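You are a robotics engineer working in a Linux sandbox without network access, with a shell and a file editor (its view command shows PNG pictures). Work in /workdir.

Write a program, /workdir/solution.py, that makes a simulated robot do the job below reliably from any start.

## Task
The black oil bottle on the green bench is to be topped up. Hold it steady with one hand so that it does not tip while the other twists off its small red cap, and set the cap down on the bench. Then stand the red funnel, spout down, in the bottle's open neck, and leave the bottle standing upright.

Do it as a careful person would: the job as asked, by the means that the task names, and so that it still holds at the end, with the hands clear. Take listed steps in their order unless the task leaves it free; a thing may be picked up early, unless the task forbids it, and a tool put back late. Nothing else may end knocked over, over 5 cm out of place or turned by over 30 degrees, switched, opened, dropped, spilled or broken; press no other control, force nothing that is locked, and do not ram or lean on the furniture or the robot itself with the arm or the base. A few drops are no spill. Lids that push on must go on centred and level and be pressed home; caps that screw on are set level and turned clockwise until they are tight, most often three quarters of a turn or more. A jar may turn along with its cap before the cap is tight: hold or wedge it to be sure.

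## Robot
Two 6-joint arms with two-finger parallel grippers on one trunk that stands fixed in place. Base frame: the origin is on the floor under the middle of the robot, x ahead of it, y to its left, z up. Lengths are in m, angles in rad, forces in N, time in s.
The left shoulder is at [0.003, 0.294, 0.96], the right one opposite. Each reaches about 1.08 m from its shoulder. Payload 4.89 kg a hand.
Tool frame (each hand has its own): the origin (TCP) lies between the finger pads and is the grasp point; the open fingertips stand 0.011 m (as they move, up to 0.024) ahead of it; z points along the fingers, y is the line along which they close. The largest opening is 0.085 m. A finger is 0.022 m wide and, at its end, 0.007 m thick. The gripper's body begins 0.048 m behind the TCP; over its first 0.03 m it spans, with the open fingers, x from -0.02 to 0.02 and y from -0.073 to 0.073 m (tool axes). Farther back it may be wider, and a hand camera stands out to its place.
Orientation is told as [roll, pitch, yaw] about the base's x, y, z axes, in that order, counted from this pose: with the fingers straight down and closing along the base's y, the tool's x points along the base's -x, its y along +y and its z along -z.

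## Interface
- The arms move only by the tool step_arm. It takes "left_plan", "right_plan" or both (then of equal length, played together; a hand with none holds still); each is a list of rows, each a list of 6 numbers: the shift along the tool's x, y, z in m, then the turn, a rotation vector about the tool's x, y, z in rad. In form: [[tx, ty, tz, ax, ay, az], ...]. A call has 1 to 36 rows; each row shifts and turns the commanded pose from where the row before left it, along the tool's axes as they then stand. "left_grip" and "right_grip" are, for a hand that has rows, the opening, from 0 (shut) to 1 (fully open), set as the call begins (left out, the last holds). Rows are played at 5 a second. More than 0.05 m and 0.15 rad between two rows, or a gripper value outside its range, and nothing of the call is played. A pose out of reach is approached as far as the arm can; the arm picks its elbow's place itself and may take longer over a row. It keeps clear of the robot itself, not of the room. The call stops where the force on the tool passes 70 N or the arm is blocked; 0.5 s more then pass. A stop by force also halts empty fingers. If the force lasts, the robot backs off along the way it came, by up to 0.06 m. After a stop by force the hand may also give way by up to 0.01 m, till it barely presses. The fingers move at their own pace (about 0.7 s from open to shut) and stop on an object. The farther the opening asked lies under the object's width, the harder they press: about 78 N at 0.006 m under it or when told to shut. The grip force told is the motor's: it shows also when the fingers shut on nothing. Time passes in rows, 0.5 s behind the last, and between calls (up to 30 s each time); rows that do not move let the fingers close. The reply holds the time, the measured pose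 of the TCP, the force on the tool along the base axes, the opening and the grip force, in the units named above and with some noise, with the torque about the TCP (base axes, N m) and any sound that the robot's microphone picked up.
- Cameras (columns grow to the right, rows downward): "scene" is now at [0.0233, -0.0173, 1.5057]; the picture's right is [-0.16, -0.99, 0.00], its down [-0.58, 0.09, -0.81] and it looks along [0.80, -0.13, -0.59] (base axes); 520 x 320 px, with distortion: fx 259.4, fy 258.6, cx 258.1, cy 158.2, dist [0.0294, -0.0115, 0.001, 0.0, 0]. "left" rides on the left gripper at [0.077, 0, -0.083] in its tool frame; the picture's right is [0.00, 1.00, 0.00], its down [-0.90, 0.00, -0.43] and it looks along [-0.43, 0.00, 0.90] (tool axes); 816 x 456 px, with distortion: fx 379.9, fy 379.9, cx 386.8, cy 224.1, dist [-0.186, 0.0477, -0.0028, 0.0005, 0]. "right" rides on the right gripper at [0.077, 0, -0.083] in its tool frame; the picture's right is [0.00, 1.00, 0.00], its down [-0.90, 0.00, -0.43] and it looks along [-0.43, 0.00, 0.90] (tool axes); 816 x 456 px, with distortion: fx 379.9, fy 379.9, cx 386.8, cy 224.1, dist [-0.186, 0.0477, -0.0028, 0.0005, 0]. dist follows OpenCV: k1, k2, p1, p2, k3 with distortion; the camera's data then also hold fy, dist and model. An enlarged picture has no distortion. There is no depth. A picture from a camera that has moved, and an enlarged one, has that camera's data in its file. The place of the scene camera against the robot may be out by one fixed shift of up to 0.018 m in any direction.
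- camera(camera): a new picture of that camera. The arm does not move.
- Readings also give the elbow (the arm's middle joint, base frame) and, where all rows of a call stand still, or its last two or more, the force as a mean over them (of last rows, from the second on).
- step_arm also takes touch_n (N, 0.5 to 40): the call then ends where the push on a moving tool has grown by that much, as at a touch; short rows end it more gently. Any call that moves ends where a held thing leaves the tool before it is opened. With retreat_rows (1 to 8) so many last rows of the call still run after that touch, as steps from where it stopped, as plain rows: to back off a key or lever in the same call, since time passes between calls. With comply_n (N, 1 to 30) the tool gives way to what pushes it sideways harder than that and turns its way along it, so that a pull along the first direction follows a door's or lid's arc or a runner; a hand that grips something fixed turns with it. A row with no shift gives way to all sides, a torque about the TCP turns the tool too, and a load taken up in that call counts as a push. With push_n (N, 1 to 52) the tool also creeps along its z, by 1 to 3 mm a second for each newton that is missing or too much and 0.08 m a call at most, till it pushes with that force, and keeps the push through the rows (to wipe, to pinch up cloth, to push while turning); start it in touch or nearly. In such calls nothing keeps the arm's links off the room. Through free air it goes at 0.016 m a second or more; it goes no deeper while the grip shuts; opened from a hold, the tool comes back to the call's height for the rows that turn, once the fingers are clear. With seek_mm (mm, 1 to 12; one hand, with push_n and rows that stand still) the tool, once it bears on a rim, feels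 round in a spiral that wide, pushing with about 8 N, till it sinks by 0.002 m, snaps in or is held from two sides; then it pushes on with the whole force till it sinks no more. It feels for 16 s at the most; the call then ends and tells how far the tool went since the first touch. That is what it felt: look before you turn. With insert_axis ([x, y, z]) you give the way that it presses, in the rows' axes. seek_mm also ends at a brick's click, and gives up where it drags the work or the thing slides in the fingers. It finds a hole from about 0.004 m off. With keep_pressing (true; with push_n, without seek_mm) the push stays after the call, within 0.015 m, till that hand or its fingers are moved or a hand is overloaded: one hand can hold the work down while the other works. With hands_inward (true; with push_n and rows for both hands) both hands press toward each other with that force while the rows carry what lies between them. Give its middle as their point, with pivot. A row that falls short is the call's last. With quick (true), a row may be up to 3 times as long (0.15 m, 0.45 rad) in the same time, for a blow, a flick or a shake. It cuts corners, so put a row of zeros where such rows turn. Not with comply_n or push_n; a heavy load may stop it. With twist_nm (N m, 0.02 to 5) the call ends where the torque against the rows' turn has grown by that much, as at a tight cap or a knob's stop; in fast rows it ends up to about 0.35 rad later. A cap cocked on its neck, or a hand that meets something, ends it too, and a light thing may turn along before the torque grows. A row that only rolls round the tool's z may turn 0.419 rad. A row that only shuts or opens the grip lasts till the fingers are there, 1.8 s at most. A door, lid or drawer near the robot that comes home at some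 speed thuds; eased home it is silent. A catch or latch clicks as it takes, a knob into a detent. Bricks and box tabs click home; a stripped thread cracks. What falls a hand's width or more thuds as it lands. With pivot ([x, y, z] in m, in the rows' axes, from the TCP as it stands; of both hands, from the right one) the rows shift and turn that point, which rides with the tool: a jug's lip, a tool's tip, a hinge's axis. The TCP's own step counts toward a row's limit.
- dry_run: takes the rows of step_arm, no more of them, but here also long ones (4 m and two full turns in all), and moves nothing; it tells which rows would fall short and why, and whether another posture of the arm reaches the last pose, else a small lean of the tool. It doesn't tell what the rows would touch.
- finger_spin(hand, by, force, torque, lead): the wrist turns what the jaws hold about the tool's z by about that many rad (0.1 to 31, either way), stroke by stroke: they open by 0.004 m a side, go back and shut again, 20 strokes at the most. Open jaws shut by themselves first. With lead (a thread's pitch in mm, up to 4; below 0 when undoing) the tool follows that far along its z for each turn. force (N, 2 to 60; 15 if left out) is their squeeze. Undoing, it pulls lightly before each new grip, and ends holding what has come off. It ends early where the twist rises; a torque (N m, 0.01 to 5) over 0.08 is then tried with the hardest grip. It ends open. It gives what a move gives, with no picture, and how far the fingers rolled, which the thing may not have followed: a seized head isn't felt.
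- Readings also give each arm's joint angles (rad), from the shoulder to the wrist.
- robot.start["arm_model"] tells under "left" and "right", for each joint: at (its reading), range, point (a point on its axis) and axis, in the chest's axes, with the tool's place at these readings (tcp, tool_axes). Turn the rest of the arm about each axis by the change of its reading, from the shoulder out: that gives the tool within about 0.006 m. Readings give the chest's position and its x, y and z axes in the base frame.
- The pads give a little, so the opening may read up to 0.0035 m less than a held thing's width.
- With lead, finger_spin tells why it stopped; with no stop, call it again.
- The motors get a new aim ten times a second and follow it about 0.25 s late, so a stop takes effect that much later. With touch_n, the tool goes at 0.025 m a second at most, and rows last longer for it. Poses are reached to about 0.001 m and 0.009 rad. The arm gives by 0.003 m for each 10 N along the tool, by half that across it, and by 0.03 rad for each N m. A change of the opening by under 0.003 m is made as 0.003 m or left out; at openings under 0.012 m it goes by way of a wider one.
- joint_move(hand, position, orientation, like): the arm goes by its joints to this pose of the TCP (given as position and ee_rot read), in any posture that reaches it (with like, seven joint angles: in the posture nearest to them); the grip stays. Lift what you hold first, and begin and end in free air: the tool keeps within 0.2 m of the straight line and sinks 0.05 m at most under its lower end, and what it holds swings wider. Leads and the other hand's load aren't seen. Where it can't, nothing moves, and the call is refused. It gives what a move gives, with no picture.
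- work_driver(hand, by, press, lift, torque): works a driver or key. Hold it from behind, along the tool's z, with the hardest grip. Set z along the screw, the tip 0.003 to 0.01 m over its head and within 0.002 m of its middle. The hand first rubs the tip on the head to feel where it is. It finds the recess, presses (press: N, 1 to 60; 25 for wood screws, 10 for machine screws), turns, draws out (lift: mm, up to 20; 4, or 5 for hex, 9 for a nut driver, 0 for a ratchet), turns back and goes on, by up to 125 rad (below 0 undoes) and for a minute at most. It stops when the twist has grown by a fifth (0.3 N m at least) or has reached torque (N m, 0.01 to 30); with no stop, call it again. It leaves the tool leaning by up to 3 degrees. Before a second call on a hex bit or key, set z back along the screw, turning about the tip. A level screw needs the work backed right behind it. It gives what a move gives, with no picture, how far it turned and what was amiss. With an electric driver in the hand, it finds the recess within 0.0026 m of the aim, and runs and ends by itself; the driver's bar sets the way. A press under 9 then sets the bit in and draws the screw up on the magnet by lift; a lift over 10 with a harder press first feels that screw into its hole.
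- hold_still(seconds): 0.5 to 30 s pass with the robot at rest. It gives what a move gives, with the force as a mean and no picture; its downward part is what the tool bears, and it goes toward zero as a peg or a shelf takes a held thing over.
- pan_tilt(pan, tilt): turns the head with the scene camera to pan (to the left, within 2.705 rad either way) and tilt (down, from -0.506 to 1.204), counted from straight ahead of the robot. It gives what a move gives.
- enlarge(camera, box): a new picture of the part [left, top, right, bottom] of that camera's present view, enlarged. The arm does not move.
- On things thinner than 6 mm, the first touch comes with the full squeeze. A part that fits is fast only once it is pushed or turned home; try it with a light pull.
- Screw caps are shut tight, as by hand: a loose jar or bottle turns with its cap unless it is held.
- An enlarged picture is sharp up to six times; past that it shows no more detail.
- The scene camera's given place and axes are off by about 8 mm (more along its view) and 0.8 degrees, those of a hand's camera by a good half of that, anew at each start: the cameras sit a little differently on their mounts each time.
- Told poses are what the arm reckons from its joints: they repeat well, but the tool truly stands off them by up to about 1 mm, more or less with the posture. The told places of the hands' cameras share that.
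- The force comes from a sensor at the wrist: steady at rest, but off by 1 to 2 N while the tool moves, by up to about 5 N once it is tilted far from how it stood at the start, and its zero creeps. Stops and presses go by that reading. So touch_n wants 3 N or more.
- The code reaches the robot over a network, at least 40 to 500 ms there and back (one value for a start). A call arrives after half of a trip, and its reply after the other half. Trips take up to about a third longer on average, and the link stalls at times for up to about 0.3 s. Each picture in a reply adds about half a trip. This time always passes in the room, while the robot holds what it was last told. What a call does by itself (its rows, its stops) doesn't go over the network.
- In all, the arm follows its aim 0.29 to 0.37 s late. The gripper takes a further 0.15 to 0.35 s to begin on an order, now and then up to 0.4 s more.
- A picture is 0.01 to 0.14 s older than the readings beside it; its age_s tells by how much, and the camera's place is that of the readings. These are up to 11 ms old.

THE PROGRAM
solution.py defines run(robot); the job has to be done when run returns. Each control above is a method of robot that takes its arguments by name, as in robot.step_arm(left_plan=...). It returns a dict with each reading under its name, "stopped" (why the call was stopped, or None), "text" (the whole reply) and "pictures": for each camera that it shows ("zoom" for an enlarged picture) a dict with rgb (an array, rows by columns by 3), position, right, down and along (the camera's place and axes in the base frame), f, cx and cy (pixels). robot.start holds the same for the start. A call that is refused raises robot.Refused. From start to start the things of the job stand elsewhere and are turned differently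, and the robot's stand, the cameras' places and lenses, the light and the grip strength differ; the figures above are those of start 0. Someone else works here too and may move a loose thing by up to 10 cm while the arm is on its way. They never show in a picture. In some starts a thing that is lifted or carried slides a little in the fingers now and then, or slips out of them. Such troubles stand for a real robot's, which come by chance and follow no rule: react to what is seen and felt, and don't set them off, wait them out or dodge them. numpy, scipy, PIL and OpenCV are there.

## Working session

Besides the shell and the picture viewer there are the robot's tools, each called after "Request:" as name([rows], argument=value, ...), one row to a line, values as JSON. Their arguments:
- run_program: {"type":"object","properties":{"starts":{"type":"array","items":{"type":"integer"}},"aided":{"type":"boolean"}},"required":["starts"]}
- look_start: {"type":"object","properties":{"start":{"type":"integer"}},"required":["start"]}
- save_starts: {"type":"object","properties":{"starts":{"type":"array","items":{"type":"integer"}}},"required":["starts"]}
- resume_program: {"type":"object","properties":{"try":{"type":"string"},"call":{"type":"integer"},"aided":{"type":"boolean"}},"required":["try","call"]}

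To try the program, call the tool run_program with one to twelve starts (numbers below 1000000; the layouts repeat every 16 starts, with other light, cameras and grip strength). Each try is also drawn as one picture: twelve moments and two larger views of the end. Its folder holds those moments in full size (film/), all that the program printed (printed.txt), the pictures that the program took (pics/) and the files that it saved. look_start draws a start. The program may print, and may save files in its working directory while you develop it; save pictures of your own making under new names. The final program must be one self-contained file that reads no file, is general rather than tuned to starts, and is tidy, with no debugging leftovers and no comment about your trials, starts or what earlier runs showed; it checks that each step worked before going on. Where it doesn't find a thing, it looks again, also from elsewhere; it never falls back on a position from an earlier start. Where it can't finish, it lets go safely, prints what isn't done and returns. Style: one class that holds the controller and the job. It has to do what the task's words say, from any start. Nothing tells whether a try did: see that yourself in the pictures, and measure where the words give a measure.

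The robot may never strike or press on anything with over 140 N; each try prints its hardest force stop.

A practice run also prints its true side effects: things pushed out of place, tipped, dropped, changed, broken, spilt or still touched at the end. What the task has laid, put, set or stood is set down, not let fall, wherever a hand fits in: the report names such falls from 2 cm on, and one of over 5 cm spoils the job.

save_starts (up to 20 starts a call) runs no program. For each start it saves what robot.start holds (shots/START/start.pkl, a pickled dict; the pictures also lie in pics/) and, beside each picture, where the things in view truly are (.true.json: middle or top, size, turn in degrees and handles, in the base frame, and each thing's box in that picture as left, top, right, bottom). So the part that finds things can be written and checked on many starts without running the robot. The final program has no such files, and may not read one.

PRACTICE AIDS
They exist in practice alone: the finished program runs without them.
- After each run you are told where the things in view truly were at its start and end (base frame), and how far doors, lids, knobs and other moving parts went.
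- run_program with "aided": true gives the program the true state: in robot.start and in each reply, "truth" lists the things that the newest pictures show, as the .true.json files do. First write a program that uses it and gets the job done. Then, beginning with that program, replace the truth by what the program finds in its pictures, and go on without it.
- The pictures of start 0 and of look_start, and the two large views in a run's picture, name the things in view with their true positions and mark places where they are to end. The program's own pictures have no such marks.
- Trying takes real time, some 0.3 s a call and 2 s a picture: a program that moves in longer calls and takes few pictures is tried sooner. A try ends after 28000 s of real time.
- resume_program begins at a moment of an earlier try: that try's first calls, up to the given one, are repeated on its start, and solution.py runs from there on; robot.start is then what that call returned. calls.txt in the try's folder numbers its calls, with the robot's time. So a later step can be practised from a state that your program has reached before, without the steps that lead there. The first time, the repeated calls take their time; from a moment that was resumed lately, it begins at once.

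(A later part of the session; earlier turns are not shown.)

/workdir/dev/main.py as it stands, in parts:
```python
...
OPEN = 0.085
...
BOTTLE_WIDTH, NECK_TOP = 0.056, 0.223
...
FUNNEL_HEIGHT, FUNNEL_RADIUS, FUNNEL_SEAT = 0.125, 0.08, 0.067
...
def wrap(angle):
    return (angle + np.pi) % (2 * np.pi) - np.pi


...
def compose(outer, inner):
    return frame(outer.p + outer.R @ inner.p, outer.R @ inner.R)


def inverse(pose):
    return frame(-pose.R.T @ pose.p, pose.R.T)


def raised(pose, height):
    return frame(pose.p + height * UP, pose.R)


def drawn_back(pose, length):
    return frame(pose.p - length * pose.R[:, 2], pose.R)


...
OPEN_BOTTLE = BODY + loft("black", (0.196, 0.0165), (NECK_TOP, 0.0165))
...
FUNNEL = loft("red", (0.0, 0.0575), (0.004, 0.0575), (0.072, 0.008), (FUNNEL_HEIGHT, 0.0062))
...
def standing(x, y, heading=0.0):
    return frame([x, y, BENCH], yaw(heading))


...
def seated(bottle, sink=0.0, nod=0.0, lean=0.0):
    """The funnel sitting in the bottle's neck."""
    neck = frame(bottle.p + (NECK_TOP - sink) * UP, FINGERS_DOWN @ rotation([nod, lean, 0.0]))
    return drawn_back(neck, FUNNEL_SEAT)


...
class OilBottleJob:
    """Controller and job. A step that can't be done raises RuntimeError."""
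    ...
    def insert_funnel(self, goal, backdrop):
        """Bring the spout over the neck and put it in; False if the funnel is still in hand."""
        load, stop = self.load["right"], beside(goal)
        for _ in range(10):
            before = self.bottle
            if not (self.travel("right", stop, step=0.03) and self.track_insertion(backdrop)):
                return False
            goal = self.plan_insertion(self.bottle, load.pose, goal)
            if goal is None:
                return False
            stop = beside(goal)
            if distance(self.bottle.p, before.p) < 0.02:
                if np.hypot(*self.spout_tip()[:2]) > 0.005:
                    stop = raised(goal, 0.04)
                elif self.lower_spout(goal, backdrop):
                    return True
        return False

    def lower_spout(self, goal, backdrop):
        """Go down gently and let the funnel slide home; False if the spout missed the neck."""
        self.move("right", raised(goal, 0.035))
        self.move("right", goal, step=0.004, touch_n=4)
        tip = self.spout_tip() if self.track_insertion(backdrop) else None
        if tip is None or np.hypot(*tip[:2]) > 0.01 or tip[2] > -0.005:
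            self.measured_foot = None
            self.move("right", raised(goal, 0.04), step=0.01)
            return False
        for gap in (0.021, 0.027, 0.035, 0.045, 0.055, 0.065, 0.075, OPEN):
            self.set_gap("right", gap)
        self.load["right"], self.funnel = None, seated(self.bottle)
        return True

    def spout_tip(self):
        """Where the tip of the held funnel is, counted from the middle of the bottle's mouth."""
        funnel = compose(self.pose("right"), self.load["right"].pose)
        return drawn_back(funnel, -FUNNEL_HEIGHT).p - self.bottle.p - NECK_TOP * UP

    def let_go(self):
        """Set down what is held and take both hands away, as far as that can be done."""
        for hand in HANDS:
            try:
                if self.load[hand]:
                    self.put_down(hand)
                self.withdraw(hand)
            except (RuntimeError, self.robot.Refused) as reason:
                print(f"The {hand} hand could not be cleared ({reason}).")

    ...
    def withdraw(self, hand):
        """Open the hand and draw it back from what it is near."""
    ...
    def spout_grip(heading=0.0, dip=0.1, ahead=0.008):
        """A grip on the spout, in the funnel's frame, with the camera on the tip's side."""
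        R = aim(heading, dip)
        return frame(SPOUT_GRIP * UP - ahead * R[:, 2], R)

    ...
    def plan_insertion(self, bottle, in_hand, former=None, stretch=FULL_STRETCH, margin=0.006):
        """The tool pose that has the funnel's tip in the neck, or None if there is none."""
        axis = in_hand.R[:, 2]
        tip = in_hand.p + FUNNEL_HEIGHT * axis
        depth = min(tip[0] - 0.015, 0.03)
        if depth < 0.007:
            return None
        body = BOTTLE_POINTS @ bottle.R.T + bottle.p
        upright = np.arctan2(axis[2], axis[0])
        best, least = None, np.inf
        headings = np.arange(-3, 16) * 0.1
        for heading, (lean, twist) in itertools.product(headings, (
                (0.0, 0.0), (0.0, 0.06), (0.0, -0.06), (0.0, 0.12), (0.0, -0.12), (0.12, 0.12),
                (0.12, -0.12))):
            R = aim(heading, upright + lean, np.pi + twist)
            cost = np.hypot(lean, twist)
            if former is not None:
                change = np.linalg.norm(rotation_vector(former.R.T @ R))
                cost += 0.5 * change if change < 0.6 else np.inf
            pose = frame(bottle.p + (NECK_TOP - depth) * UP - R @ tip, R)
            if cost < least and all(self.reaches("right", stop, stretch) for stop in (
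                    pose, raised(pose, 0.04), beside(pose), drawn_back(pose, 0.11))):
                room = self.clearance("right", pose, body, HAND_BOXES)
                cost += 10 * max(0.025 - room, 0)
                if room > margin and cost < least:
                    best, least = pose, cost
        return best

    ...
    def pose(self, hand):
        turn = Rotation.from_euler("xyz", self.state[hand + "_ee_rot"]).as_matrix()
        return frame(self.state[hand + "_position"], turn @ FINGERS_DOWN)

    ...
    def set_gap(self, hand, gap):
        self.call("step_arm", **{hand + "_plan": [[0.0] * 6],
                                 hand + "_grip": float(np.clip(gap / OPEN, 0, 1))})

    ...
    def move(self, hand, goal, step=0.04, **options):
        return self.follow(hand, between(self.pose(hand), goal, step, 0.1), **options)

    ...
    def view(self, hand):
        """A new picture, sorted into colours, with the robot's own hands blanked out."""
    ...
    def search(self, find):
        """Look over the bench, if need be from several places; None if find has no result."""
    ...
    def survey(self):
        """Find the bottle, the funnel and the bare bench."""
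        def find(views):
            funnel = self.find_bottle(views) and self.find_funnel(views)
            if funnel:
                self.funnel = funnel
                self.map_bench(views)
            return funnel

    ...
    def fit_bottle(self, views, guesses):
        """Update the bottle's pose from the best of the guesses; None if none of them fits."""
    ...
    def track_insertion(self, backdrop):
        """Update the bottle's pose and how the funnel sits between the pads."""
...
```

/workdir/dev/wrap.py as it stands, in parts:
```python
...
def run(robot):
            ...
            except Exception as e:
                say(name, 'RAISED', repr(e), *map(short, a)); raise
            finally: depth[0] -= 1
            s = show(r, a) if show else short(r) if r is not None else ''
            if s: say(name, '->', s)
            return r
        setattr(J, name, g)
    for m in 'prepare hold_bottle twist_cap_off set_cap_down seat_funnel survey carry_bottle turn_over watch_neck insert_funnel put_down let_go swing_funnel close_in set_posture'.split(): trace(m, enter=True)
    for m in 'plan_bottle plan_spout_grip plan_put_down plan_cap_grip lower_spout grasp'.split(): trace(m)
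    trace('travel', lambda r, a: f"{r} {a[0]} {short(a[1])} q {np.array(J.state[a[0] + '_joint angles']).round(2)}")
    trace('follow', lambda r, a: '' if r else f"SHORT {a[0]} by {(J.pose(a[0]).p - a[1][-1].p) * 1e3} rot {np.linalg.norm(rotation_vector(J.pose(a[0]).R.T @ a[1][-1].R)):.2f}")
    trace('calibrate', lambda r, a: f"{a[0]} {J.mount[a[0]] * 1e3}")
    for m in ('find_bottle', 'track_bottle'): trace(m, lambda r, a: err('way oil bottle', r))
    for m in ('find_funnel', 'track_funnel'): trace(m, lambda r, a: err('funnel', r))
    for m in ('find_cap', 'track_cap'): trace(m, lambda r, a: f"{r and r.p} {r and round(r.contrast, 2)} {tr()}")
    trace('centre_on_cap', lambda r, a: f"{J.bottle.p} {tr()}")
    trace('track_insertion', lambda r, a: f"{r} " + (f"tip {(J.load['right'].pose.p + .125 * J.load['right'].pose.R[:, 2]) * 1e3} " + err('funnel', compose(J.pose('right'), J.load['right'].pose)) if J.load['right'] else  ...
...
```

```bash
cd /workdir && for d in runs/03[1-8]_* runs/04[3]_* runs/050_*; do [ -f $d/log.txt ] || continue; python3 - "$d" <<'EOF'
import sys,re
d=sys.argv[1]; T=open(d+'/log.txt').read()
T=T[T.find('seat_funnel'):]
out=[]
for l in T.splitlines():
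    m=re.search(r'right grip 0 .* gap (\S+) (\S+)',l)
    if m: out.append(f'| g{float(m[1])*1e3:.1f}/{float(m[2]):.0f}N')
    m=re.search(r'track_insertion -> \w+ tip \[ *(\S+) +\S+ +(\S+) *\]',l)
    if m: out.append(f'({float(m[1]):.0f},{float(m[2]):.0f})')
    if 'left the tool' in l: out.append('DROP'+re.search(r'row \d+',l)[0][3:]+'@'+re.search(r'\[.*?\]',l)[0].split()[-1 if re.search(r'\[.*?\]',l)[0].split()[-1]!=']' else -2])
print(d[5:].replace('start',''),' '.join(out))
EOF
done
```

```text
031_0 | g18.1/78N | g18.1/78N (35,23) (35,25) (35,24)
031_12 | g18.0/78N | g18.0/79N (36,5) (37,6) (37,3)
031_15 | g17.7/77N | g18.1/77N (42,-16) | g18.1/76N (36,4) (37,5) (37,7)
031_2 | g17.9/71N | g17.9/71N (36,5) (36,5) (36,5)
031_4 | g17.5/70N | g17.5/70N (31,-2) (30,-3) (27,-5)
031_9 | g18.1/65N | g18.1/65N (37,21) (37,22) (38,21)
032_1 | g17.5/61N (31,-1) (31,-2) (30,-2)
032_10 | g17.6/61N (34,3) (34,2) (35,4)
032_13 
032_14 
032_3 
032_8 
033_100 | g17.5/64N (36,-2) (37,-1) (37,0)
033_101 | g18.1/58N (33,2) (33,1) (33,-0)
033_102 | g17.6/73N (35,-0) (35,1) (36,0)
033_103 | g18.0/65N (33,0) (32,-2) (33,-2)
033_104 | g17.5/81N (36,1) (37,2) (37,3)
033_105 | g18.0/65N (3,-41) DROP 20@1.022] | g18.0/66N (35,0) (32,-0) (32,-3)
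033_106 | g17.6/67N (37,-0) (37,3) (37,1)
033_107 | g18.0/62N (33,2) (33,5) (33,6)
033_108 | g17.9/63N (35,2) (35,3) (35,2)
033_109 | g17.9/63N (6,7) DROP 20@0.991] | g17.9/63N (36,1) (36,1) (37,3)
033_110 | g17.7/76N (37,2) (37,3) (37,2)
033_111 | g17.6/80N (34,-3) (34,-3) (35,-2)
034_112 | g17.7/62N (18,-43) | g17.7/62N (36,4) (36,4) (38,5)
034_113 | g17.6/78N DROP 1@1.022] | g18.0/79N (38,22) (38,23) (39,22)
034_114 | g18.0/60N (35,2) (36,2) (34,8)
034_115 | g17.6/58N (33,3) (33,2) (35,5)
034_116 | g17.7/64N (38,3) (38,2) (39,3)
034_117 | g18.0/77N (37,6) (37,6) (37,7)
034_118 | g17.6/58N DROP 9@1.01 | g18.0/58N DROP 17@1.014] | g18.0/58N (36,-5) (35,-5) (33,-8)
034_119 | g18.1/63N (37,2) (35,3) (36,2)
034_120 | g17.7/70N (36,4) (36,5) (36,5)
034_121 | g17.9/80N (37,3) (36,2) (37,3)
034_122 | g18.1/65N (35,3) (36,4) (35,5)
034_123 | g18.1/58N (33,-2) (33,1) (32,-1)
035_124 | g17.9/77N (39,5) (38,5) (39,4)
035_125 | g17.6/75N (37,2) (37,3) (37,4)
035_126 | g18.0/78N (36,4) (35,6) (36,5)
035_127 | g17.7/63N (35,1) (36,1) (37,1)
035_128 | g18.2/68N (35,4) (35,5) (36,5)
035_129 | g17.5/74N (35,0) (36,-0) (37,1)
035_130 | g18.1/59N (35,3) (37,3) (35,5)
035_131 | g18.0/71N (37,1) (38,2) (38,1)
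035_132 | g17.5/62N (33,5) (33,5) (34,5)
035_133 | g17.5/77N (38,0) (38,1) (37,1)
035_134 | g17.7/58N (38,4) (38,5) (38,4)
035_135 | g18.3/78N (38,-0) (39,2) (40,-1)
038_136 | g17.6/57N DROP 16@1.014] | g17.6/58N (33,0) (33,0) (34,-0)
038_137 | g18.1/58N (36,-1) (37,1) (37,0)
038_138 | g18.0/68N (34,-1) (31,-5) (31,-6)
038_139 | g17.7/75N (31,-2) (31,-1) (30,-2)
038_140 | g17.9/77N (35,3) (35,5) (35,3)
038_141 | g17.6/63N (35,4) (35,4) (35,4)
038_142 | g18.0/79N (36,1) (37,1) (36,2)
038_143 | g17.5/65N (34,0) (34,1) (35,1)
038_147 | g18.1/64N (37,-1) (37,-0) (37,-2)
038_163 | g18.0/79N (34,4) (34,5) (35,3)
038_179 | g17.5/60N (-8,5) DROP 9@1.119]
038_195 | g18.0/63N (36,-2) (37,-1) (37,-2)
043_144 | g17.9/63N (39,-1) (38,-1) (40,-1)
043_145 | g17.5/60N (32,-1) (32,0) (33,-1)
043_146 | g17.9/65N (38,2) (38,4) (38,1)
043_148 | g18.0/60N (41,2) (40,2) (40,1)
043_149 | g18.0/71N (33,5) (34,5) (33,7)
043_150 | g17.7/80N (34,1) (34,1) (35,1)
043_151 | g18.0/80N (35,1) (35,2) (35,-1)
043_152 | g17.6/60N (35,1) (35,3) (35,3)
043_153 | g18.0/61N (32,2) (33,2) (32,-2)
043_154 | g17.9/76N (35,4) (36,4) (36,2)
043_155 | g18.0/58N (35,2) (35,2) (35,1)
043_156 | g17.9/63N (35,-1) (35,0) (35,-3)
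050_170 | g18.0/70N (37,3) (37,4) (38,-1)
050_171 | g18.1/77N (35,2) (35,2) (36,-2)
050_172 | g17.9/67N (35,2) (35,5) (35,3)
050_173 | g17.6/65N (39,0) (39,2) (38,2)
050_174 | g18.0/59N (37,2) (37,3) (37,2)
050_175 | g17.5/77N (35,0) (35,0) (36,0)
050_176 | g18.1/79N DROP 15@1.014] | g18.1/80N (19,-43) | g18.1/80N DROP 5@1.005] | g17.7/80N (29,-4) (29,-4) (29,-4)
050_177 | g17.9/61N (16,-36) | g19.2/61N (40,-12) (39,-12) (39,-13)
050_178 | g17.9/61N (36,6) (36,7) (37,2)
050_180 | g17.7/57N (29,-0) (24,-5) (21,-8) | g18.0/57N (33,5) (33,6) (34,4)
050_181 | g18.1/62N (30,-1) (25,-7) (22,-11) | g17.8/62N DROP 20@1.017]
050_182 | g18.0/62N (31,7) (31,7) (31,7)
```

```bash
cd /workdir
python3 - <<'EOF'
s = open('dev/main.py').read()
old = s[s.index('    def lower_spout(self, goal, backdrop):'):s.index('    def let_go(self):')]
new = '''    def lower_spout(self, goal, backdrop):
        """Go down gently and let the funnel slide home; False if the spout missed the neck."""
        self.move("right", raised(goal, 0.035))
        self.move("right", goal, step=0.004, touch_n=4)
        if not (self.track_insertion(backdrop) and self.may_release(goal)):
            self.measured_foot = None
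            self.move("right", raised(goal, 0.04), step=0.01)
            return False
        first = self.gap("right") + 0.003
        for gap in (first, first + 0.004, 0.03, 0.037, 0.045, 0.055, 0.065, 0.075, OPEN):
            self.set_gap("right", gap)
        self.load["right"], self.funnel = None, seated(self.bottle)
        return True

    def may_release(self, goal):
        """Whether the tip is in the neck or, held too short for that, squarely over it."""
        aside, above = self.tip_offset()
        lowered = self.pose("right").p[2] < goal.p[2] + 0.006
        return (aside < 0.01 and above < -0.005) or (aside < 0.005 and lowered)

    def tip_offset(self):
        """How far the tip of the held funnel is beside and above the middle of the mouth."""
        funnel = compose(self.pose("right"), self.load["right"].pose)
        tip = drawn_back(funnel, -FUNNEL_HEIGHT).p - self.bottle.p
        return np.hypot(*tip[:2]), tip[2] - NECK_TOP

'''
s = s.replace(old, new)
s = s.replace("if np.hypot(*self.spout_tip()[:2]) > 0.005:", "if self.tip_offset()[0] > 0.015:")
s = s.replace("if depth < 0.007:", "if depth < -0.015:")
open('dev/main.py','w').write(s)
EOF
sed -i 's/plan_cap_grip lower_spout grasp/plan_cap_grip lower_spout tip_offset grasp/' dev/wrap.py
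cat > dev/mk.py <<'EOF'
# python3 dev/mk.py RUN: harness that resumes with the funnel in hand, waiting beside the neck
import sys,pickle,re
run=sys.argv[1]; d=pickle.load(open(f'runs/{run}/views.pkl','rb')); T=open(f'runs/{run}/log.txt').read()
f=re.findall(r'centre_on_cap -> \[ *(\S+) +(\S+)',T)[-1]
h=f'''

def _run(self):
    self.mount.update({{k: np.array(v) for k, v in { {k:v.tolist() for k,v in d['mount'].items()} }.items()}})
    self.bottle_shape = OPEN_BOTTLE; self.measured_foot = np.array([{f[0]}, {f[1]}, 0.85])
    v = self.view('left'); self.bottle = standing({f[0]}, {f[1]}); self.fit_bottle([v], [[({f[0]}, {f[1]}, a) for a in (0, .8, 1.6, 2.4)]])
    self.load['right'] = SimpleNamespace(shape=FUNNEL, pose=inverse(self.spout_grip()), rest=None)
    goal = self.plan_insertion(self.bottle, self.load['right'].pose)
    if self.insert_funnel(goal, np.zeros(v.seen.shape, bool)): self.withdraw('right'); self.survey(); print('released')
OilBottleJob.run = _run
'''
open('solution.py','w').write(open('dev/main.py').read()+h+open('dev/wrap.py').read())
EOF
python3 dev/mk.py 050_start181
```

```text
(no output)
```

Request:
resume_program(try="050_start181", call=109)

```text
start 181: the program ran to its end; ended at 251 s after 27 calls; force stops 0; side effects: none; picture: runs/051_start181/film.png
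truly, at the start (base frame, m): way oil bottle middle [0.857, 0.298, 0.961], turned 128.0 degrees; funnel middle [0.792, -0.041, 0.912], turned 98.0 degrees
truly, at the end (base frame, m): way oil bottle middle [0.774, 0.261, 0.961], turned -157.0 degrees; funnel middle [0.784, 0.263, 1.078], turned 9.0 degrees
released
```

```bash
cd /workdir && cut -c1-170 $(ls -d runs/*_start181 | tail -1)/log.txt | grep -v " grip [3-8]"
```

```text
  1  206.1  insert_funnel [0.773 0.253 1.087] hd 74 dip -6 ..
  3  210.6   travel -> True right [0.773 0.173 1.127] hd 74 dip -6 q [ 0.33  0.86  0.    0.8   0.26 -0.61 -3.  ]
  4  210.6    track_bottle -> [0.775 0.261 0.85 ] c=0.64/0.68
  4  210.6   track_insertion -> True tip [30.329  0.    -0.927] [0.775 0.183 1.221] c=0.00/0.00
  4  210.6   tip_offset -> (0.085, 0.023)
  6  214.0   travel -> True right [0.774 0.257 1.128] hd 80 dip -9 q [ 0.41  1.08  0.    0.42  0.21 -0.6  -2.91]
  7  214.0    track_bottle -> [0.775 0.261 0.85 ] c=0.62/0.68
  7  214.0   track_insertion -> True tip [25.563  0.    -7.807] [0.775 0.259 1.226] c=0.00/0.00
  7  214.0   tip_offset -> (0.008, 0.029)
  9  219.7     . step_arm right  [0.774 0.264 1.089] gap 0.0163 62.7 F [1.8, 6.8, 6.4]  
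 10  219.7     track_bottle -> [0.775 0.261 0.85 ] c=0.62/0.70
 10  219.7    track_insertion -> True tip [ 20.69    0.    -12.122] [0.774 0.262 1.192] c=0.00/0.00
 10  219.7    tip_offset -> (0.005, -0.006)
 11  222.1    . step_arm right grip 19 [0.774 0.264 1.089] gap 0.0192 0.1 F [2.3, 6.7, 6.4]  
 12  223.5    . step_arm right grip 23 [0.774 0.264 1.089] gap 0.0233 0.8 F [2.1, 6.6, 6.2]  
 19  234.3   lower_spout -> True
 19  234.3  insert_funnel -> True
 20  236.6  survey
 23  247.3   travel -> True right [ 0.488 -0.246  1.294] hd 6 dip 27 q [ 0.09 -0.24  0.    1.5  -0.78 -1.56 -0.01]
 25  249.4   travel -> True left [0.552 0.24  1.351] hd -6 dip 68 q [ 0.09 -0.08  0.    1.24  1.53  1.57 -0.01]
 27  249.4   find_bottle -> [0.775 0.261 0.85 ] c=0.62/0.63
 27  249.4   find_funnel -> [0.77  0.254 1.139] c=0.73/0.97
 27  249.4  END 
```

```bash
cd /workdir && for r in 050_start180 033_start109 038_start179; do grep -E "turn_over ->|watch_neck|insert_funnel|centre_on_cap" runs/$r/log.txt | head -7 | cut -c1-120; done; python3 dev/mk.py 050_start180
```

```text
 50   61.1   centre_on_cap -> [0.747 0.301 0.85 ] 
 52   63.6   centre_on_cap -> [0.748 0.301 0.85 ] 
 80  128.8   watch_neck [0.746 0.293 1.087] hd 63 dip -6
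 83  130.7   watch_neck -> ..
 86  138.1   turn_over -> True
 86  138.1   insert_funnel [0.746 0.293 1.087] hd 63 dip -6 ..
 95  143.7   insert_funnel -> False
 33   38.1   centre_on_cap -> [0.785 0.088 0.85 ] 
 35   40.6   centre_on_cap -> [0.785 0.088 0.85 ] 
 72  112.9   watch_neck [0.777 0.09  1.087] hd 0 dip -6
 75  118.1   watch_neck -> ..
 84  128.8   watch_neck [0.777 0.09  1.087] hd 0 dip -6
 87  133.9   watch_neck -> ..
100  152.3   turn_over -> True
 73   99.0   centre_on_cap -> [0.816 0.208 0.85 ] 
 75  101.8   centre_on_cap -> [0.816 0.208 0.85 ] 
 93  156.5   watch_neck [0.809 0.209 1.087] hd 6 dip -6
 96  163.7   watch_neck -> ..
105  175.9   watch_neck [0.809 0.208 1.087] hd 6 dip -6
108  183.1   watch_neck -> ..
121  203.3   turn_over -> True
```

Request:
resume_program(try="050_start180", call=86)

```text
start 180: the program ran to its end; ended at 169 s after 26 calls; force stops 0; side effects: none; picture: runs/052_start180/film.png
truly, at the start (base frame, m): way oil bottle middle [0.808, 0.342, 0.961], turned -85.0 degrees; funnel middle [0.739, -0.12, 0.912], turned -122.0 degrees; lid middle [0.808, 0.342, 1.065], turned -85.0 degrees
truly, at the end (base frame, m): way oil bottle middle [0.748, 0.302, 0.961], turned -111.0 degrees; funnel middle [0.738, 0.301, 1.078], turned -171.0 degrees
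released
```

```bash
cd /workdir && cut -c1-170 $(ls -d runs/*_start180 | tail -1)/log.txt | grep -v " grip [3-8]" | grep -v "travel\|track_bottle"; python3 dev/mk.py 033_start109
```

```text
  1  138.1  insert_funnel [0.747 0.293 1.087] hd 69 dip -6 ..
  4  141.1   track_insertion -> True tip [28.968 -0.    -0.521] [0.757 0.218 1.222] c=0.00/0.00
  4  141.1   tip_offset -> (0.086, 0.025)
  7  142.6   track_insertion -> True tip [24.499 -0.    -4.737] [0.748 0.302 1.228] c=0.00/0.00
  7  142.6   tip_offset -> (0.004, 0.030)
  9  146.3     . step_arm right  [0.752 0.302 1.089] gap 0.0164 57.6 F [0.5, 4.3, -2.0]  
 10  146.3    track_insertion -> True tip [21.552 -0.    -7.758] [0.768 0.31  1.19 ] c=0.00/0.00
 10  146.3    tip_offset -> (0.003, -0.006)
 11  148.2    . step_arm right grip 19 [0.752 0.303 1.088] gap 0.0192 0.1 F [0.5, 4.4, -2.8]  
 12  149.2    . step_arm right grip 23 [0.752 0.303 1.089] gap 0.0232 0.2 F [0.3, 4.4, -2.6]  
 19  157.7   lower_spout -> True
 19  157.7  insert_funnel -> True
 20  159.6  survey
 26  168.4   find_bottle -> [0.748 0.301 0.85 ] c=0.66/0.66
 26  168.4   find_funnel -> [0.753 0.295 1.136] c=0.87/0.97
 26  168.4  END 
```

Request:
resume_program(try="033_start109", call=102)

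```text
start 109: the program ran to its end; ended at 170 s after 5 calls; force stops 0; side effects: oil funnel is still touched; picture: runs/053_start109/film.png
truly, at the start (base frame, m): way oil bottle middle [0.829, 0.052, 0.961], turned -113.0 degrees; funnel middle [0.9, -0.222, 0.912], turned -97.0 degrees
truly, at the end (base frame, m): way oil bottle middle [0.783, 0.088, 0.961], turned -125.0 degrees; funnel middle [0.774, 0.007, 1.192], turned 168.0 degrees; drilled adapter plate middle [0.997, 0.03, 0.855], turned -87.0 degrees; burred adapter plate middle [1.007, -0.09, 0.855], turned -94.0 degrees; lid middle [0.804, 0.269, 0.861], turned -127.0 degrees; milled pump housing middle [1.05, 0.18, 0.865], turned -87.0 degrees; flat file middle [1.004, -0.32, 0.86], turned -86.0 degrees
truly, parts that move: tapping fixture toggle clamp turns from 0 (shut) to 85 (open) degrees: 85 at the start, 85 to 85 on the way, 85 at the end; tapping fixture clamp arm turns from 0 (shut) to 85 (open) degrees: 85 at the start, 85 to 85 on the way, 85 at the end
```

```bash
cd /workdir && cut -c1-170 $(ls -d runs/*_start109 | tail -1)/log.txt | grep -v " grip [3-8]" | grep -v "track_bottle"; grep -A6 "turn_over -> True" runs/038_start179/log.txt | cut -c1-170 | head -8; grep -A40 "turn_over -> True" runs/038_start139/log.txt | grep -E "insert|SHORT|step_arm right  " | cut -c1-170 | head -12
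```

```text
  1  155.9  insert_funnel [0.781 0.081 1.087] hd 63 dip -6 ..
  4  169.9   travel -> True right [0.781 0.001 1.127] hd 63 dip -6 q [ 0.12  0.59  0.    1.27  0.48 -0.6  -2.98]
  5  169.9   track_insertion -> True tip [-1.422 -0.     2.385] [0.785 0.007 1.254] c=0.00/0.00
  5  169.9  insert_funnel -> False
  5  169.9  END 
121  203.3   turn_over -> True
121  203.3   insert_funnel [0.809 0.208 1.087] hd 6 dip -6 ..
123  207.8    travel -> True right [0.73  0.201 1.119] hd 6 dip -6 q [ 0.76  0.86  0.    0.83  0.23 -2.23  3.  ]
124  207.8     track_bottle -> [0.816 0.208 0.85 ] c=0.74/0.75
124  207.8    track_insertion -> True tip [-7.667 -0.     5.307] [0.735 0.208 1.253] c=0.00/0.00
124  207.8   insert_funnel -> False
124  207.8   put_down right
 84  149.5   insert_funnel [0.784 0.098 1.087] hd 74 dip -6 ..
 87  153.6    track_insertion -> True tip [31.353 -0.    -2.002] [0.764 0.027 1.213] c=0.00/0.00
 90  155.8    track_insertion -> True tip [30.596 -0.    -0.667] [0.788 0.106 1.223] c=0.00/0.00
 92  159.9     . step_arm right  [0.786 0.102 1.087] gap 0.0173 74.8 F [5.9, 0.7, 2.2]  
 93  159.9    track_insertion -> True tip [30.103  0.    -2.107] [0.787 0.105 1.182] c=0.00/0.00
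101  172.0   insert_funnel -> True
```

```bash
cd /workdir && md5sum dev/main.py dev/main_v7.py && diff dev/main_v7.py dev/main.py; ls runs | tail -4
sed -i "s/goal = self.plan_insertion(self.bottle, self.load\['right'\].pose)/goal = self.plan_insertion(self.bottle, self.load['right'].pose, self.pose('right')) or self.plan_insertion(self.bottle, self.load['right'].pose)/" dev/mk.py && python3 dev/mk.py 033_start109 && grep -n "goal = self.plan_insertion(self.bottle, self.load" solution.py
```

```text
59b89186c46f4fac22d38deafa7cd95e  dev/main.py
8d2c1e205c60d58e4ee438bdb3278855  dev/main_v7.py
500c500
<                 if np.hypot(*self.spout_tip()[:2]) > 0.005:
---
>                 if self.tip_offset()[0] > 0.015:
510,511c510
<         tip = self.spout_tip() if self.track_insertion(backdrop) else None
<         if tip is None or np.hypot(*tip[:2]) > 0.01 or tip[2] > -0.005:
---
>         if not (self.track_insertion(backdrop) and self.may_release(goal)):
515c514,515
<         for gap in (0.021, 0.027, 0.035, 0.045, 0.055, 0.065, 0.075, OPEN):
---
>         first = self.gap("right") + 0.003
>         for gap in (first, first + 0.004, 0.03, 0.037, 0.045, 0.055, 0.065, 0.075, OPEN):
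520,521c520,527
<     def spout_tip(self):
<         """Where the tip of the held funnel is, counted from the middle of the bottle's mouth."""
---
>     def may_release(self, goal):
>         """Whether the tip is in the neck or, held too short for that, squarely over it."""
>         aside, above = self.tip_offset()
>         lowered = self.pose("right").p[2] < goal.p[2] + 0.006
>         return (aside < 0.01 and above < -0.005) or (aside < 0.005 and lowered)
> 
>     def tip_offset(self):
>         """How far the tip of the held funnel is beside and above the middle of the mouth."""
523c529,530
<         return drawn_back(funnel, -FUNNEL_HEIGHT).p - self.bottle.p - NECK_TOP * UP
---
>         tip = drawn_back(funnel, -FUNNEL_HEIGHT).p - self.bottle.p
>         return np.hypot(*tip[:2]), tip[2] - NECK_TOP
735c742
<         if depth < 0.007:
---
>         if depth < -0.015:
050_start182
051_start181
052_start180
053_start109
1168:    goal = self.plan_insertion(self.bottle, self.load['right'].pose, self.pose('right')) or self.plan_insertion(self.bottle, self.load['right'].pose)
```

Request:
resume_program(try="033_start109", call=102)

```text
start 109: the program ran to its end; ended at 158 s after 4 calls; force stops 0; side effects: oil funnel is still touched; picture: runs/054_start109/film.png
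truly, at the start (base frame, m): way oil bottle middle [0.829, 0.052, 0.961], turned -113.0 degrees; funnel middle [0.9, -0.222, 0.912], turned -97.0 degrees
truly, at the end (base frame, m): way oil bottle middle [0.783, 0.088, 0.961], turned -125.0 degrees; funnel middle [0.78, 0.028, 1.191], turned 110.0 degrees; drilled adapter plate middle [0.997, 0.03, 0.855], turned -87.0 degrees; burred adapter plate middle [1.007, -0.09, 0.855], turned -94.0 degrees; lid middle [0.804, 0.269, 0.861], turned -127.0 degrees; milled pump housing middle [1.05, 0.18, 0.865], turned -87.0 degrees
```

```bash
cd /workdir && cut -c1-170 $(ls -d runs/*_start109 | tail -1)/log.txt | grep -v " grip [3-8]" | grep -v "track_bottle"
```

```text
  1  155.9  insert_funnel [0.777 0.091 1.087] hd 6 dip -6 ..
  3  157.7   travel -> True right [0.777 0.011 1.127] hd 6 dip -6 q [ 0.49  0.57  0.    1.31  0.41 -1.96  2.98]
  4  157.7   track_insertion -> True tip [-2.991 -0.     1.581] [0.787 0.026 1.254] c=0.00/0.00
  4  157.7  insert_funnel -> False
  4  157.7  END 
```

```bash
cd /workdir && sed -i 's/if depth < -0.015:/if depth < -0.03:/' solution.py && grep -c "depth < -0.03" solution.py
```

```text
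1
```

Request:
resume_program(try="033_start109", call=102)

```text
start 109: the program ran to its end; ended at 188 s after 26 calls; force stops 0; side effects: none; picture: runs/055_start109/film.png
truly, at the start (base frame, m): way oil bottle middle [0.829, 0.052, 0.961], turned -113.0 degrees; funnel middle [0.9, -0.222, 0.912], turned -97.0 degrees
truly, at the end (base frame, m): way oil bottle middle [0.783, 0.088, 0.961], turned -125.0 degrees; funnel middle [0.779, 0.097, 1.076], turned 115.0 degrees
released
```

```bash
cd /workdir && cut -c1-170 $(ls -d runs/*_start109 | tail -1)/log.txt | grep -v " grip [3-8]" | grep -v "track_bottle"
```

```text
  1  155.9  insert_funnel [0.777 0.091 1.087] hd 6 dip -6 ..
  3  157.7   travel -> True right [0.777 0.011 1.127] hd 6 dip -6 q [ 0.49  0.56  0.    1.31  0.41 -1.96  2.98]
  4  157.7   track_insertion -> True tip [ 5.471 -0.     8.114] [0.783 0.025 1.247] c=0.00/0.00
  4  157.7   tip_offset -> (0.077, 0.049)
  6  159.2   travel -> True right [0.776 0.088 1.127] hd 6 dip -5 q [ 0.6   0.7   0.    1.09  0.33 -2.06  2.96]
  7  159.2   track_insertion -> True tip [ 5.325 -0.     8.007] [0.783 0.104 1.247] c=0.00/0.00
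  7  159.2   tip_offset -> (0.001, 0.049)
  9  162.8     . step_arm right  [0.777 0.088 1.086] gap 0.0156 63.0 F [-0.1, 1.7, -2.0]  
 10  162.8    track_insertion -> True tip [ 5.612 -0.     7.406] [0.783 0.104 1.205] c=0.00/0.00
 10  162.8    tip_offset -> (0.001, 0.008)
 11  164.8    . step_arm right grip 19 [0.777 0.088 1.086] gap 0.0187 0.7 F [0.0, 2.0, -1.7]  
 12  166.3    . step_arm right grip 23 [0.777 0.088 1.086] gap 0.023 0.5 F [-0.3, 1.6, -1.7]  
 19  175.2   lower_spout -> True
 19  175.2  insert_funnel -> True
 20  177.1  survey
 22  183.3   travel -> True right [ 0.488 -0.246  1.294] hd 6 dip 27 q [ 0.08 -0.25  0.    1.51 -0.78 -1.56 -0.  ]
 24  187.3   travel -> True left [0.552 0.24  1.351] hd -6 dip 68 q [ 0.09 -0.09  0.    1.25  1.54  1.56 -0.01]
 26  187.3   find_bottle -> [0.785 0.088 0.85 ] c=0.69/0.70
 26  187.3   find_funnel -> [0.781 0.094 1.141] c=0.77/0.95
 26  187.3  END 
```

```bash
cd /workdir && python3 - <<'EOF'
s = open('dev/main.py').read()
old = '''        if depth < -0.015:
            return None
'''
assert old in s
s = s.replace(old, '')
s = s.replace('"""The tool pose that has the funnel\'s tip in the neck, or None if there is none."""', '"""The tool pose that has the spout as deep in the neck as the pads allow, or None."""')
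open('dev/main.py','w').write(s)
EOF
python3 dev/mk.py 038_start179; awk 'length>100{print FILENAME": "FNR}' dev/main.py
```

```text
(no output)
```

Request:
resume_program(try="038_start179", call=123)

```text
start 179: the program ran to its end; ended at 212 s after 6 calls; force stops 0; side effects: oil funnel on the floor; picture: runs/056_start179/film.png
truly, at the start (base frame, m): way oil bottle middle [0.95, 0.07, 0.961], turned -135.0 degrees; funnel middle [0.842, -0.092, 0.912], turned 171.0 degrees
truly, at the end (base frame, m): way oil bottle middle [0.817, 0.208, 0.961], turned -102.0 degrees; funnel middle [0.793, 0.214, 1.199], turned -156.0 degrees; lid middle [0.852, 0.389, 0.861], turned -115.0 degrees; milled pump housing middle [1.1, 0.23, 0.865], turned -87.0 degrees; washed pump housing middle [1.1, 0.35, 0.865], turned -91.0 degrees; drilled adapter plate middle [1.09, 0.048, 0.855], turned -87.0 degrees
truly, parts that move: tapping fixture toggle clamp turns from 0 (shut) to 85 (open) degrees: 85 at the start, 85 to 85 on the way, 85 at the end; tapping slide slides from 0 (shut) to 63 (open) mm: 0 at the start, 0 to 0 on the way, 0 at the end
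```

```bash
cd /workdir && cut -c1-170 $(ls -d runs/*_start179 | tail -1)/log.txt | grep -v " grip [3-8]" | grep -v "track_bottle"
```

```text
  1  207.8  insert_funnel [0.808 0.209 1.087] hd 6 dip -6 ..
  3  210.0   travel -> True right [0.808 0.129 1.127] hd 6 dip -6 q [ 0.62  0.85  0.    0.82  0.21 -2.09  3.03]
  4  210.0   track_insertion -> True tip [-7.257 -0.     5.436] [0.813 0.138 1.26 ] c=0.00/0.00
  4  210.0   tip_offset -> (0.077, 0.062)
  6  212.0   travel -> True right [0.811 0.207 1.127] hd 6 dip -6 q [ 0.7   1.1   0.    0.35  0.   -2.17  3.02]
  6  212.0   track_insertion -> False tip [-7.257 -0.     5.436] [0.815 0.215 1.26 ] c=0.00/0.00
  6  212.0  insert_funnel -> False
  6  212.0  END 
```

```bash
cd /workdir && python3 - <<'EOF'
s = open('dev/main.py').read()
old = '''        depth = min(tip[0] - 0.015, 0.03)
'''
new = '''        if tip[0] < 0.002:
            return None
        depth = min(tip[0] - 0.015, 0.03)
'''
assert old in s
s = s.replace(old, new)
open('dev/main.py','w').write(s)
EOF
cp dev/main.py dev/main_v8.py
sed -n 486,532p dev/main.py; grep -n "def plan_insertion" -A12 dev/main.py
(python3 dev/fake.py 25 45 move > /tmp/f1.txt &  python3 dev/fake.py 25 45 > /tmp/f2.txt; wait); cat /tmp/f1.txt /tmp/f2.txt | cut -c1-300
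cat dev/main.py dev/wrap.py > solution.py; md5sum dev/main.py
```

```text
                and self.travel("right", turned, step=0.03))

    def insert_funnel(self, goal, backdrop):
        """Bring the spout over the neck and put it in; False if the funnel is still in hand."""
        load, stop = self.load["right"], beside(goal)
        for _ in range(10):
            before = self.bottle
            if not (self.travel("right", stop, step=0.03) and self.track_insertion(backdrop)):
                return False
            goal = self.plan_insertion(self.bottle, load.pose, goal)
            if goal is None:
                return False
            stop = beside(goal)
            if distance(self.bottle.p, before.p) < 0.02:
                if self.tip_offset()[0] > 0.015:
                    stop = raised(goal, 0.04)
                elif self.lower_spout(goal, backdrop):
                    return True
        return False

    def lower_spout(self, goal, backdrop):
        """Go down gently and let the funnel slide home; False if the spout missed the neck."""
        self.move("right", raised(goal, 0.035))
        self.move("right", goal, step=0.004, touch_n=4)
        if not (self.track_insertion(backdrop) and self.may_release(goal)):
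            self.measured_foot = None
            self.move("right", raised(goal, 0.04), step=0.01)
            return False
        first = self.gap("right") + 0.003
        for gap in (first, first + 0.004, 0.03, 0.037, 0.045, 0.055, 0.065, 0.075, OPEN):
            self.set_gap("right", gap)
        self.load["right"], self.funnel = None, seated(self.bottle)
        return True

    def may_release(self, goal):
        """Whether the tip is in the neck or, held too short for that, squarely over it."""
        aside, above = self.tip_offset()
        lowered = self.pose("right").p[2] < goal.p[2] + 0.006
        return (aside < 0.01 and above < -0.005) or (aside < 0.005 and lowered)

    def tip_offset(self):
        """How far the tip of the held funnel is beside and above the middle of the mouth."""
        funnel = compose(self.pose("right"), self.load["right"].pose)
        tip = drawn_back(funnel, -FUNNEL_HEIGHT).p - self.bottle.p
        return np.hypot(*tip[:2]), tip[2] - NECK_TOP

    def let_go(self):
737:    def plan_insertion(self, bottle, in_hand, former=None, stretch=FULL_STRETCH, margin=0.006):
738-        """The tool pose that has the spout as deep in the neck as the pads allow, or None."""
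739-        axis = in_hand.R[:, 2]
740-        tip = in_hand.p + FUNNEL_HEIGHT * axis
741-        if tip[0] < 0.002:
742-            return None
743-        depth = min(tip[0] - 0.015, 0.03)
744-        body = BOTTLE_POINTS @ bottle.R.T + bottle.p
745-        upright = np.arctan2(axis[2], axis[0])
746-        best, least = None, np.inf
747-        headings = np.arange(-3, 16) * 0.1
748-        for heading, (lean, twist) in itertools.product(headings, (
749-                (0.0, 0.0), (0.0, 0.06), (0.0, -0.06), (0.0, 0.12), (0.0, -0.12), (0.12, 0.12),
Counter({'Done: the cap is on the bench and the funnel stands in the upright bottle.': 20, 'skewed': 1}) [162.6  173.14 244.  ]
Counter({'Done: the cap is on the bench and the funnel stands in the upright bottle.': 20, 'skewed': 0}) [158.2  163.46 166.2 ]
610178bde0d3aae6e905406dd3eb09bb  dev/main.py
```

Request:
run_program(starts=[183,184,185,186,187,188,189,190,191,192,193,194])

```text
start 183: the program ran to its end; ended at 205 s after 118 calls; force stops 0; side effects: none; picture: runs/057_start183/film.png
truly, at the start (base frame, m): way oil bottle middle [0.879, 0.368, 0.961], turned 21.0 degrees; funnel middle [0.824, -0.22, 0.912], turned 157.0 degrees
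truly, at the end (base frame, m): way oil bottle middle [0.779, 0.287, 0.961], turned 21.0 degrees; funnel middle [0.779, 0.277, 1.077], turned -88.0 degrees
truly, parts that move: marker power switch turns from 0 (shut) to 90 (open) degrees: 0 at the start, 0 to 0 on the way, 0 at the end
Done: the cap is on the bench and the funnel stands in the upright bottle.

start 184: the program ran to its end; ended at 197 s after 101 calls; force stops 0; side effects: none; picture: runs/057_start184/film.png
truly, at the start (base frame, m): way oil bottle middle [0.823, 0.001, 0.961], turned 66.0 degrees; funnel middle [0.883, -0.296, 0.912], turned -167.0 degrees
truly, at the end (base frame, m): way oil bottle middle [0.824, 0.203, 0.961], turned 66.0 degrees; funnel middle [0.816, 0.207, 1.076], turned 154.0 degrees
truly, parts that move: marker power switch turns from 0 (shut) to 90 (open) degrees: 0 at the start, 0 to 0 on the way, 0 at the end
Done: the cap is on the bench and the funnel stands in the upright bottle.

start 185: the program ran to its end; ended at 178 s after 101 calls; force stops 0; side effects: none; picture: runs/057_start185/film.png
truly, at the start (base frame, m): way oil bottle middle [0.843, 0.122, 0.961], turned 42.0 degrees; funnel middle [0.899, -0.243, 0.912], turned 127.0 degrees
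truly, at the end (base frame, m): way oil bottle middle [0.81, 0.165, 0.961], turned 69.0 degrees; funnel middle [0.814, 0.156, 1.077], turned -66.0 degrees
Done: the cap is on the bench and the funnel stands in the upright bottle.

start 186: the program ran to its end; ended at 183 s after 112 calls; force stops 0; side effects: none; picture: runs/057_start186/film.png
truly, at the start (base frame, m): way oil bottle middle [0.789, 0.069, 0.961], turned 106.0 degrees; funnel middle [0.964, -0.041, 0.912], turned 67.0 degrees
truly, at the end (base frame, m): way oil bottle middle [0.782, 0.096, 0.961], turned 74.0 degrees; funnel middle [0.791, 0.101, 1.078], turned 21.0 degrees
truly, parts that move: tapping fixture toggle clamp turns from 0 (shut) to 85 (open) degrees: 85 at the start, 85 to 85 on the way, 85 at the end; tapping fixture clamp arm turns from 0 (shut) to 85 (open) degrees: 85 at the start, 85 to 85 on the way, 85 at the end; tapping slide slides from 0 (shut) to 63 (open) mm: 0 at the start, 0 to 0 on the way, 0 at the end; tapping crank turns from 0 (shut) to 360 (open) degrees: 0 at the start, 0 to 0 on the way, 0 at the end; marker head slides from 0 (shut) to 95 (open) mm: 0 at the start, 0 to 0 on the way, 0 at the end
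Done: the cap is on the bench and the funnel stands in the upright bottle.

start 187: the program ran to its end; ended at 188 s after 95 calls; force stops 0; side effects: none; picture: runs/057_start187/film.png
truly, at the start (base frame, m): way oil bottle middle [0.806, 0.085, 0.961], turned 4.0 degrees; funnel middle [0.794, -0.25, 0.912], turned 97.0 degrees
truly, at the end (base frame, m): way oil bottle middle [0.796, 0.126, 0.961], turned 4.0 degrees; funnel middle [0.805, 0.121, 1.077], turned -32.0 degrees
Done: the cap is on the bench and the funnel stands in the upright bottle.

start 188: the program ran to its end; ended at 205 s after 120 calls; force stops 0; side effects: none; picture: runs/057_start188/film.png
truly, at the start (base frame, m): way oil bottle middle [0.868, 0.068, 0.961], turned 170.0 degrees; funnel middle [0.822, -0.076, 0.912], turned -52.0 degrees
truly, at the end (base frame, m): way oil bottle middle [0.776, 0.106, 0.961], turned -166.0 degrees; funnel middle [0.768, 0.111, 1.078], turned 150.0 degrees
truly, parts that move: tapping fixture clamp arm turns from 0 (shut) to 85 (open) degrees: 85 at the start, 85 to 85 on the way, 85 at the end; tapping fixture toggle clamp turns from 0 (shut) to 85 (open) degrees: 85 at the start, 85 to 85 on the way, 85 at the end; tapping slide slides from 0 (shut) to 63 (open) mm: 0 at the start, 0 to 0 on the way, 0 at the end
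Done: the cap is on the bench and the funnel stands in the upright bottle.

start 189: the program ran to its end; ended at 160 s after 95 calls; force stops 0; side effects: none; picture: runs/057_start189/film.png
truly, at the start (base frame, m): way oil bottle middle [0.829, 0.052, 0.961], turned -113.0 degrees; funnel middle [0.9, -0.222, 0.912], turned -97.0 degrees
truly, at the end (base frame, m): way oil bottle middle [0.781, 0.092, 0.961], turned -120.0 degrees; funnel middle [0.772, 0.096, 1.077], turned 157.0 degrees
truly, parts that move: tapping fixture toggle clamp turns from 0 (shut) to 85 (open) degrees: 85 at the start, 85 to 85 on the way, 85 at the end; tapping fixture clamp arm turns from 0 (shut) to 85 (open) degrees: 85 at the start, 85 to 85 on the way, 85 at the end
Done: the cap is on the bench and the funnel stands in the upright bottle.

start 190: the program ran to its end; ended at 198 s after 111 calls; force stops 0; side effects: none; picture: runs/057_start190/film.png
truly, at the start (base frame, m): way oil bottle middle [0.785, 0.316, 0.961], turned 83.0 degrees; funnel middle [0.822, -0.121, 0.912], turned -12.0 degrees; lid middle [0.785, 0.316, 1.065], turned 83.0 degrees
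truly, at the end (base frame, m): way oil bottle middle [0.814, 0.232, 0.961], turned 69.0 degrees; funnel middle [0.822, 0.237, 1.077], turned 36.0 degrees
Done: the cap is on the bench and the funnel stands in the upright bottle.

start 191: the program ran to its end; ended at 141 s after 88 calls; force stops 0; side effects: none; picture: runs/057_start191/film.png
truly, at the start (base frame, m): way oil bottle middle [0.769, 0.306, 0.961], turned -123.0 degrees; funnel middle [0.839, -0.296, 0.912], turned -76.0 degrees
truly, at the end (base frame, m): way oil bottle middle [0.771, 0.304, 0.961], turned -125.0 degrees; funnel middle [0.762, 0.31, 1.079], turned 146.0 degrees
truly, parts that move: tapping fixture clamp arm turns from 0 (shut) to 85 (open) degrees: 85 at the start, 85 to 85 on the way, 85 at the end; tapping fixture toggle clamp turns from 0 (shut) to 85 (open) degrees: 85 at the start, 85 to 85 on the way, 85 at the end
Done: the cap is on the bench and the funnel stands in the upright bottle.

start 192: the program ran to its end; ended at 167 s after 95 calls; force stops 0; side effects: none; picture: runs/057_start192/film.png
truly, at the start (base frame, m): way oil bottle middle [0.859, 0.113, 0.961], turned -140.0 degrees; funnel middle [0.856, -0.252, 0.912], turned 109.0 degrees
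truly, at the end (base frame, m): way oil bottle middle [0.801, 0.152, 0.961], turned -140.0 degrees; funnel middle [0.81, 0.149, 1.077], turned -19.0 degrees
Done: the cap is on the bench and the funnel stands in the upright bottle.

start 193: the program ran to its end; ended at 142 s after 89 calls; force stops 0; side effects: none; picture: runs/057_start193/film.png
truly, at the start (base frame, m): way oil bottle middle [0.769, 0.174, 0.961], turned -153.0 degrees; funnel middle [0.84, -0.201, 0.912], turned -94.0 degrees
truly, at the end (base frame, m): way oil bottle middle [0.768, 0.176, 0.961], turned -151.0 degrees; funnel middle [0.758, 0.176, 1.077], turned -177.0 degrees
Done: the cap is on the bench and the funnel stands in the upright bottle.

start 194: the program ran to its end; ended at 258 s after 168 calls; force stops 0; side effects: none; picture: runs/057_start194/film.png
truly, at the start (base frame, m): way oil bottle middle [0.835, 0.134, 0.961], turned 179.0 degrees; funnel middle [0.769, -0.233, 0.912], turned 58.0 degrees
truly, at the end (base frame, m): way oil bottle middle [0.783, 0.15, 0.961], turned -162.0 degrees; funnel middle [0.792, 0.154, 1.077], turned 25.0 degrees
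Done: the cap is on the bench and the funnel stands in the upright bottle.
```

```bash
cd /workdir; python3 dev/summ.py 057; grep -h "tip_offset" runs/057_*/log.txt | grep -- "-0\.0" | awk '{print $(NF-1),$NF}' | tr '\n' ' '; echo; grep -E "DROP|left the tool|find_cap|track_cap|insert_funnel ->|track_insertion" runs/057_start194/log.txt | cut -c1-170; grep -hE "way oil bottle|pushed" runs/057_start184/printed.txt | head -3
```

```text
start183 b 0.70 0.65 f 0.89 seat 0.94 cap 0.91 ['19.4'] carry 1 moved@73
start184 b 0.52 0.47 f 0.82 seat 0.93 cap 0.93 ['19.8'] carry 1 moved@56
start185 b 0.51 0.60 f 0.85 seat 0.96 cap 0.93 ['19.9'] carry 1 moved@56
start186 b 0.56 0.60 f 0.79 seat 0.95 cap 0.92 ['20.'] carry 1 
start187 b 0.64 0.59 f 0.91 seat 0.95 cap 0.93 ['19.8'] carry 1 
start188 b 0.64 0.62 f 0.88 seat 0.97 cap 0.93 ['19.8'] carry 1 moved@73
start189 b 0.67 0.66 f 0.81 seat 0.97 cap 0.93 ['20.1'] carry 1 
start190 b 0.55 0.62 f 0.91 seat 0.93 cap 0.93 ['20.3'] carry 1 
start191 b 0.65 0.66 f 0.79 seat 0.91 cap 0.92 ['20.1'] carry 0 
start192 b 0.61 0.63 f 0.87 seat 0.93 cap 0.93 ['20.8'] carry 1 
start193 b 0.64 0.68 f 0.91 seat 0.95 cap 0.93 ['19.9'] carry 0 
start194 b 0.63 0.60 f 0.83 seat 0.92 cap 0.88 ['20.5'] carry 2 noinsert@112
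(0.000, -0.018) (0.002, -0.022) (0.002, -0.022) (0.002, -0.025) (0.004, -0.023) (0.003, -0.017) (0.001, -0.015) (0.002, -0.020) (0.001, -0.021) (0.002, -0.021) (0.000, -0.022) (0.001, -0.021) 
 87  138.2   track_cap -> [0.783 0.31  0.85 ] 0.88 
112  175.7    track_insertion -> True tip [ 13.904  -0.    -42.712] [0.793 0.11  1.195] c=0.00/0.00
112  175.7   insert_funnel -> False
145  224.7    track_insertion -> True tip [35.231  0.     4.808] [0.782 0.069 1.218] c=0.00/0.00
148  226.6    track_insertion -> True tip [35.515  0.     3.321] [0.783 0.148 1.218] c=0.00/0.00
151  230.5     track_insertion -> True tip [36.402 -0.     3.533] [0.783 0.148 1.177] c=0.00/0.00
160  244.2   insert_funnel -> True
```

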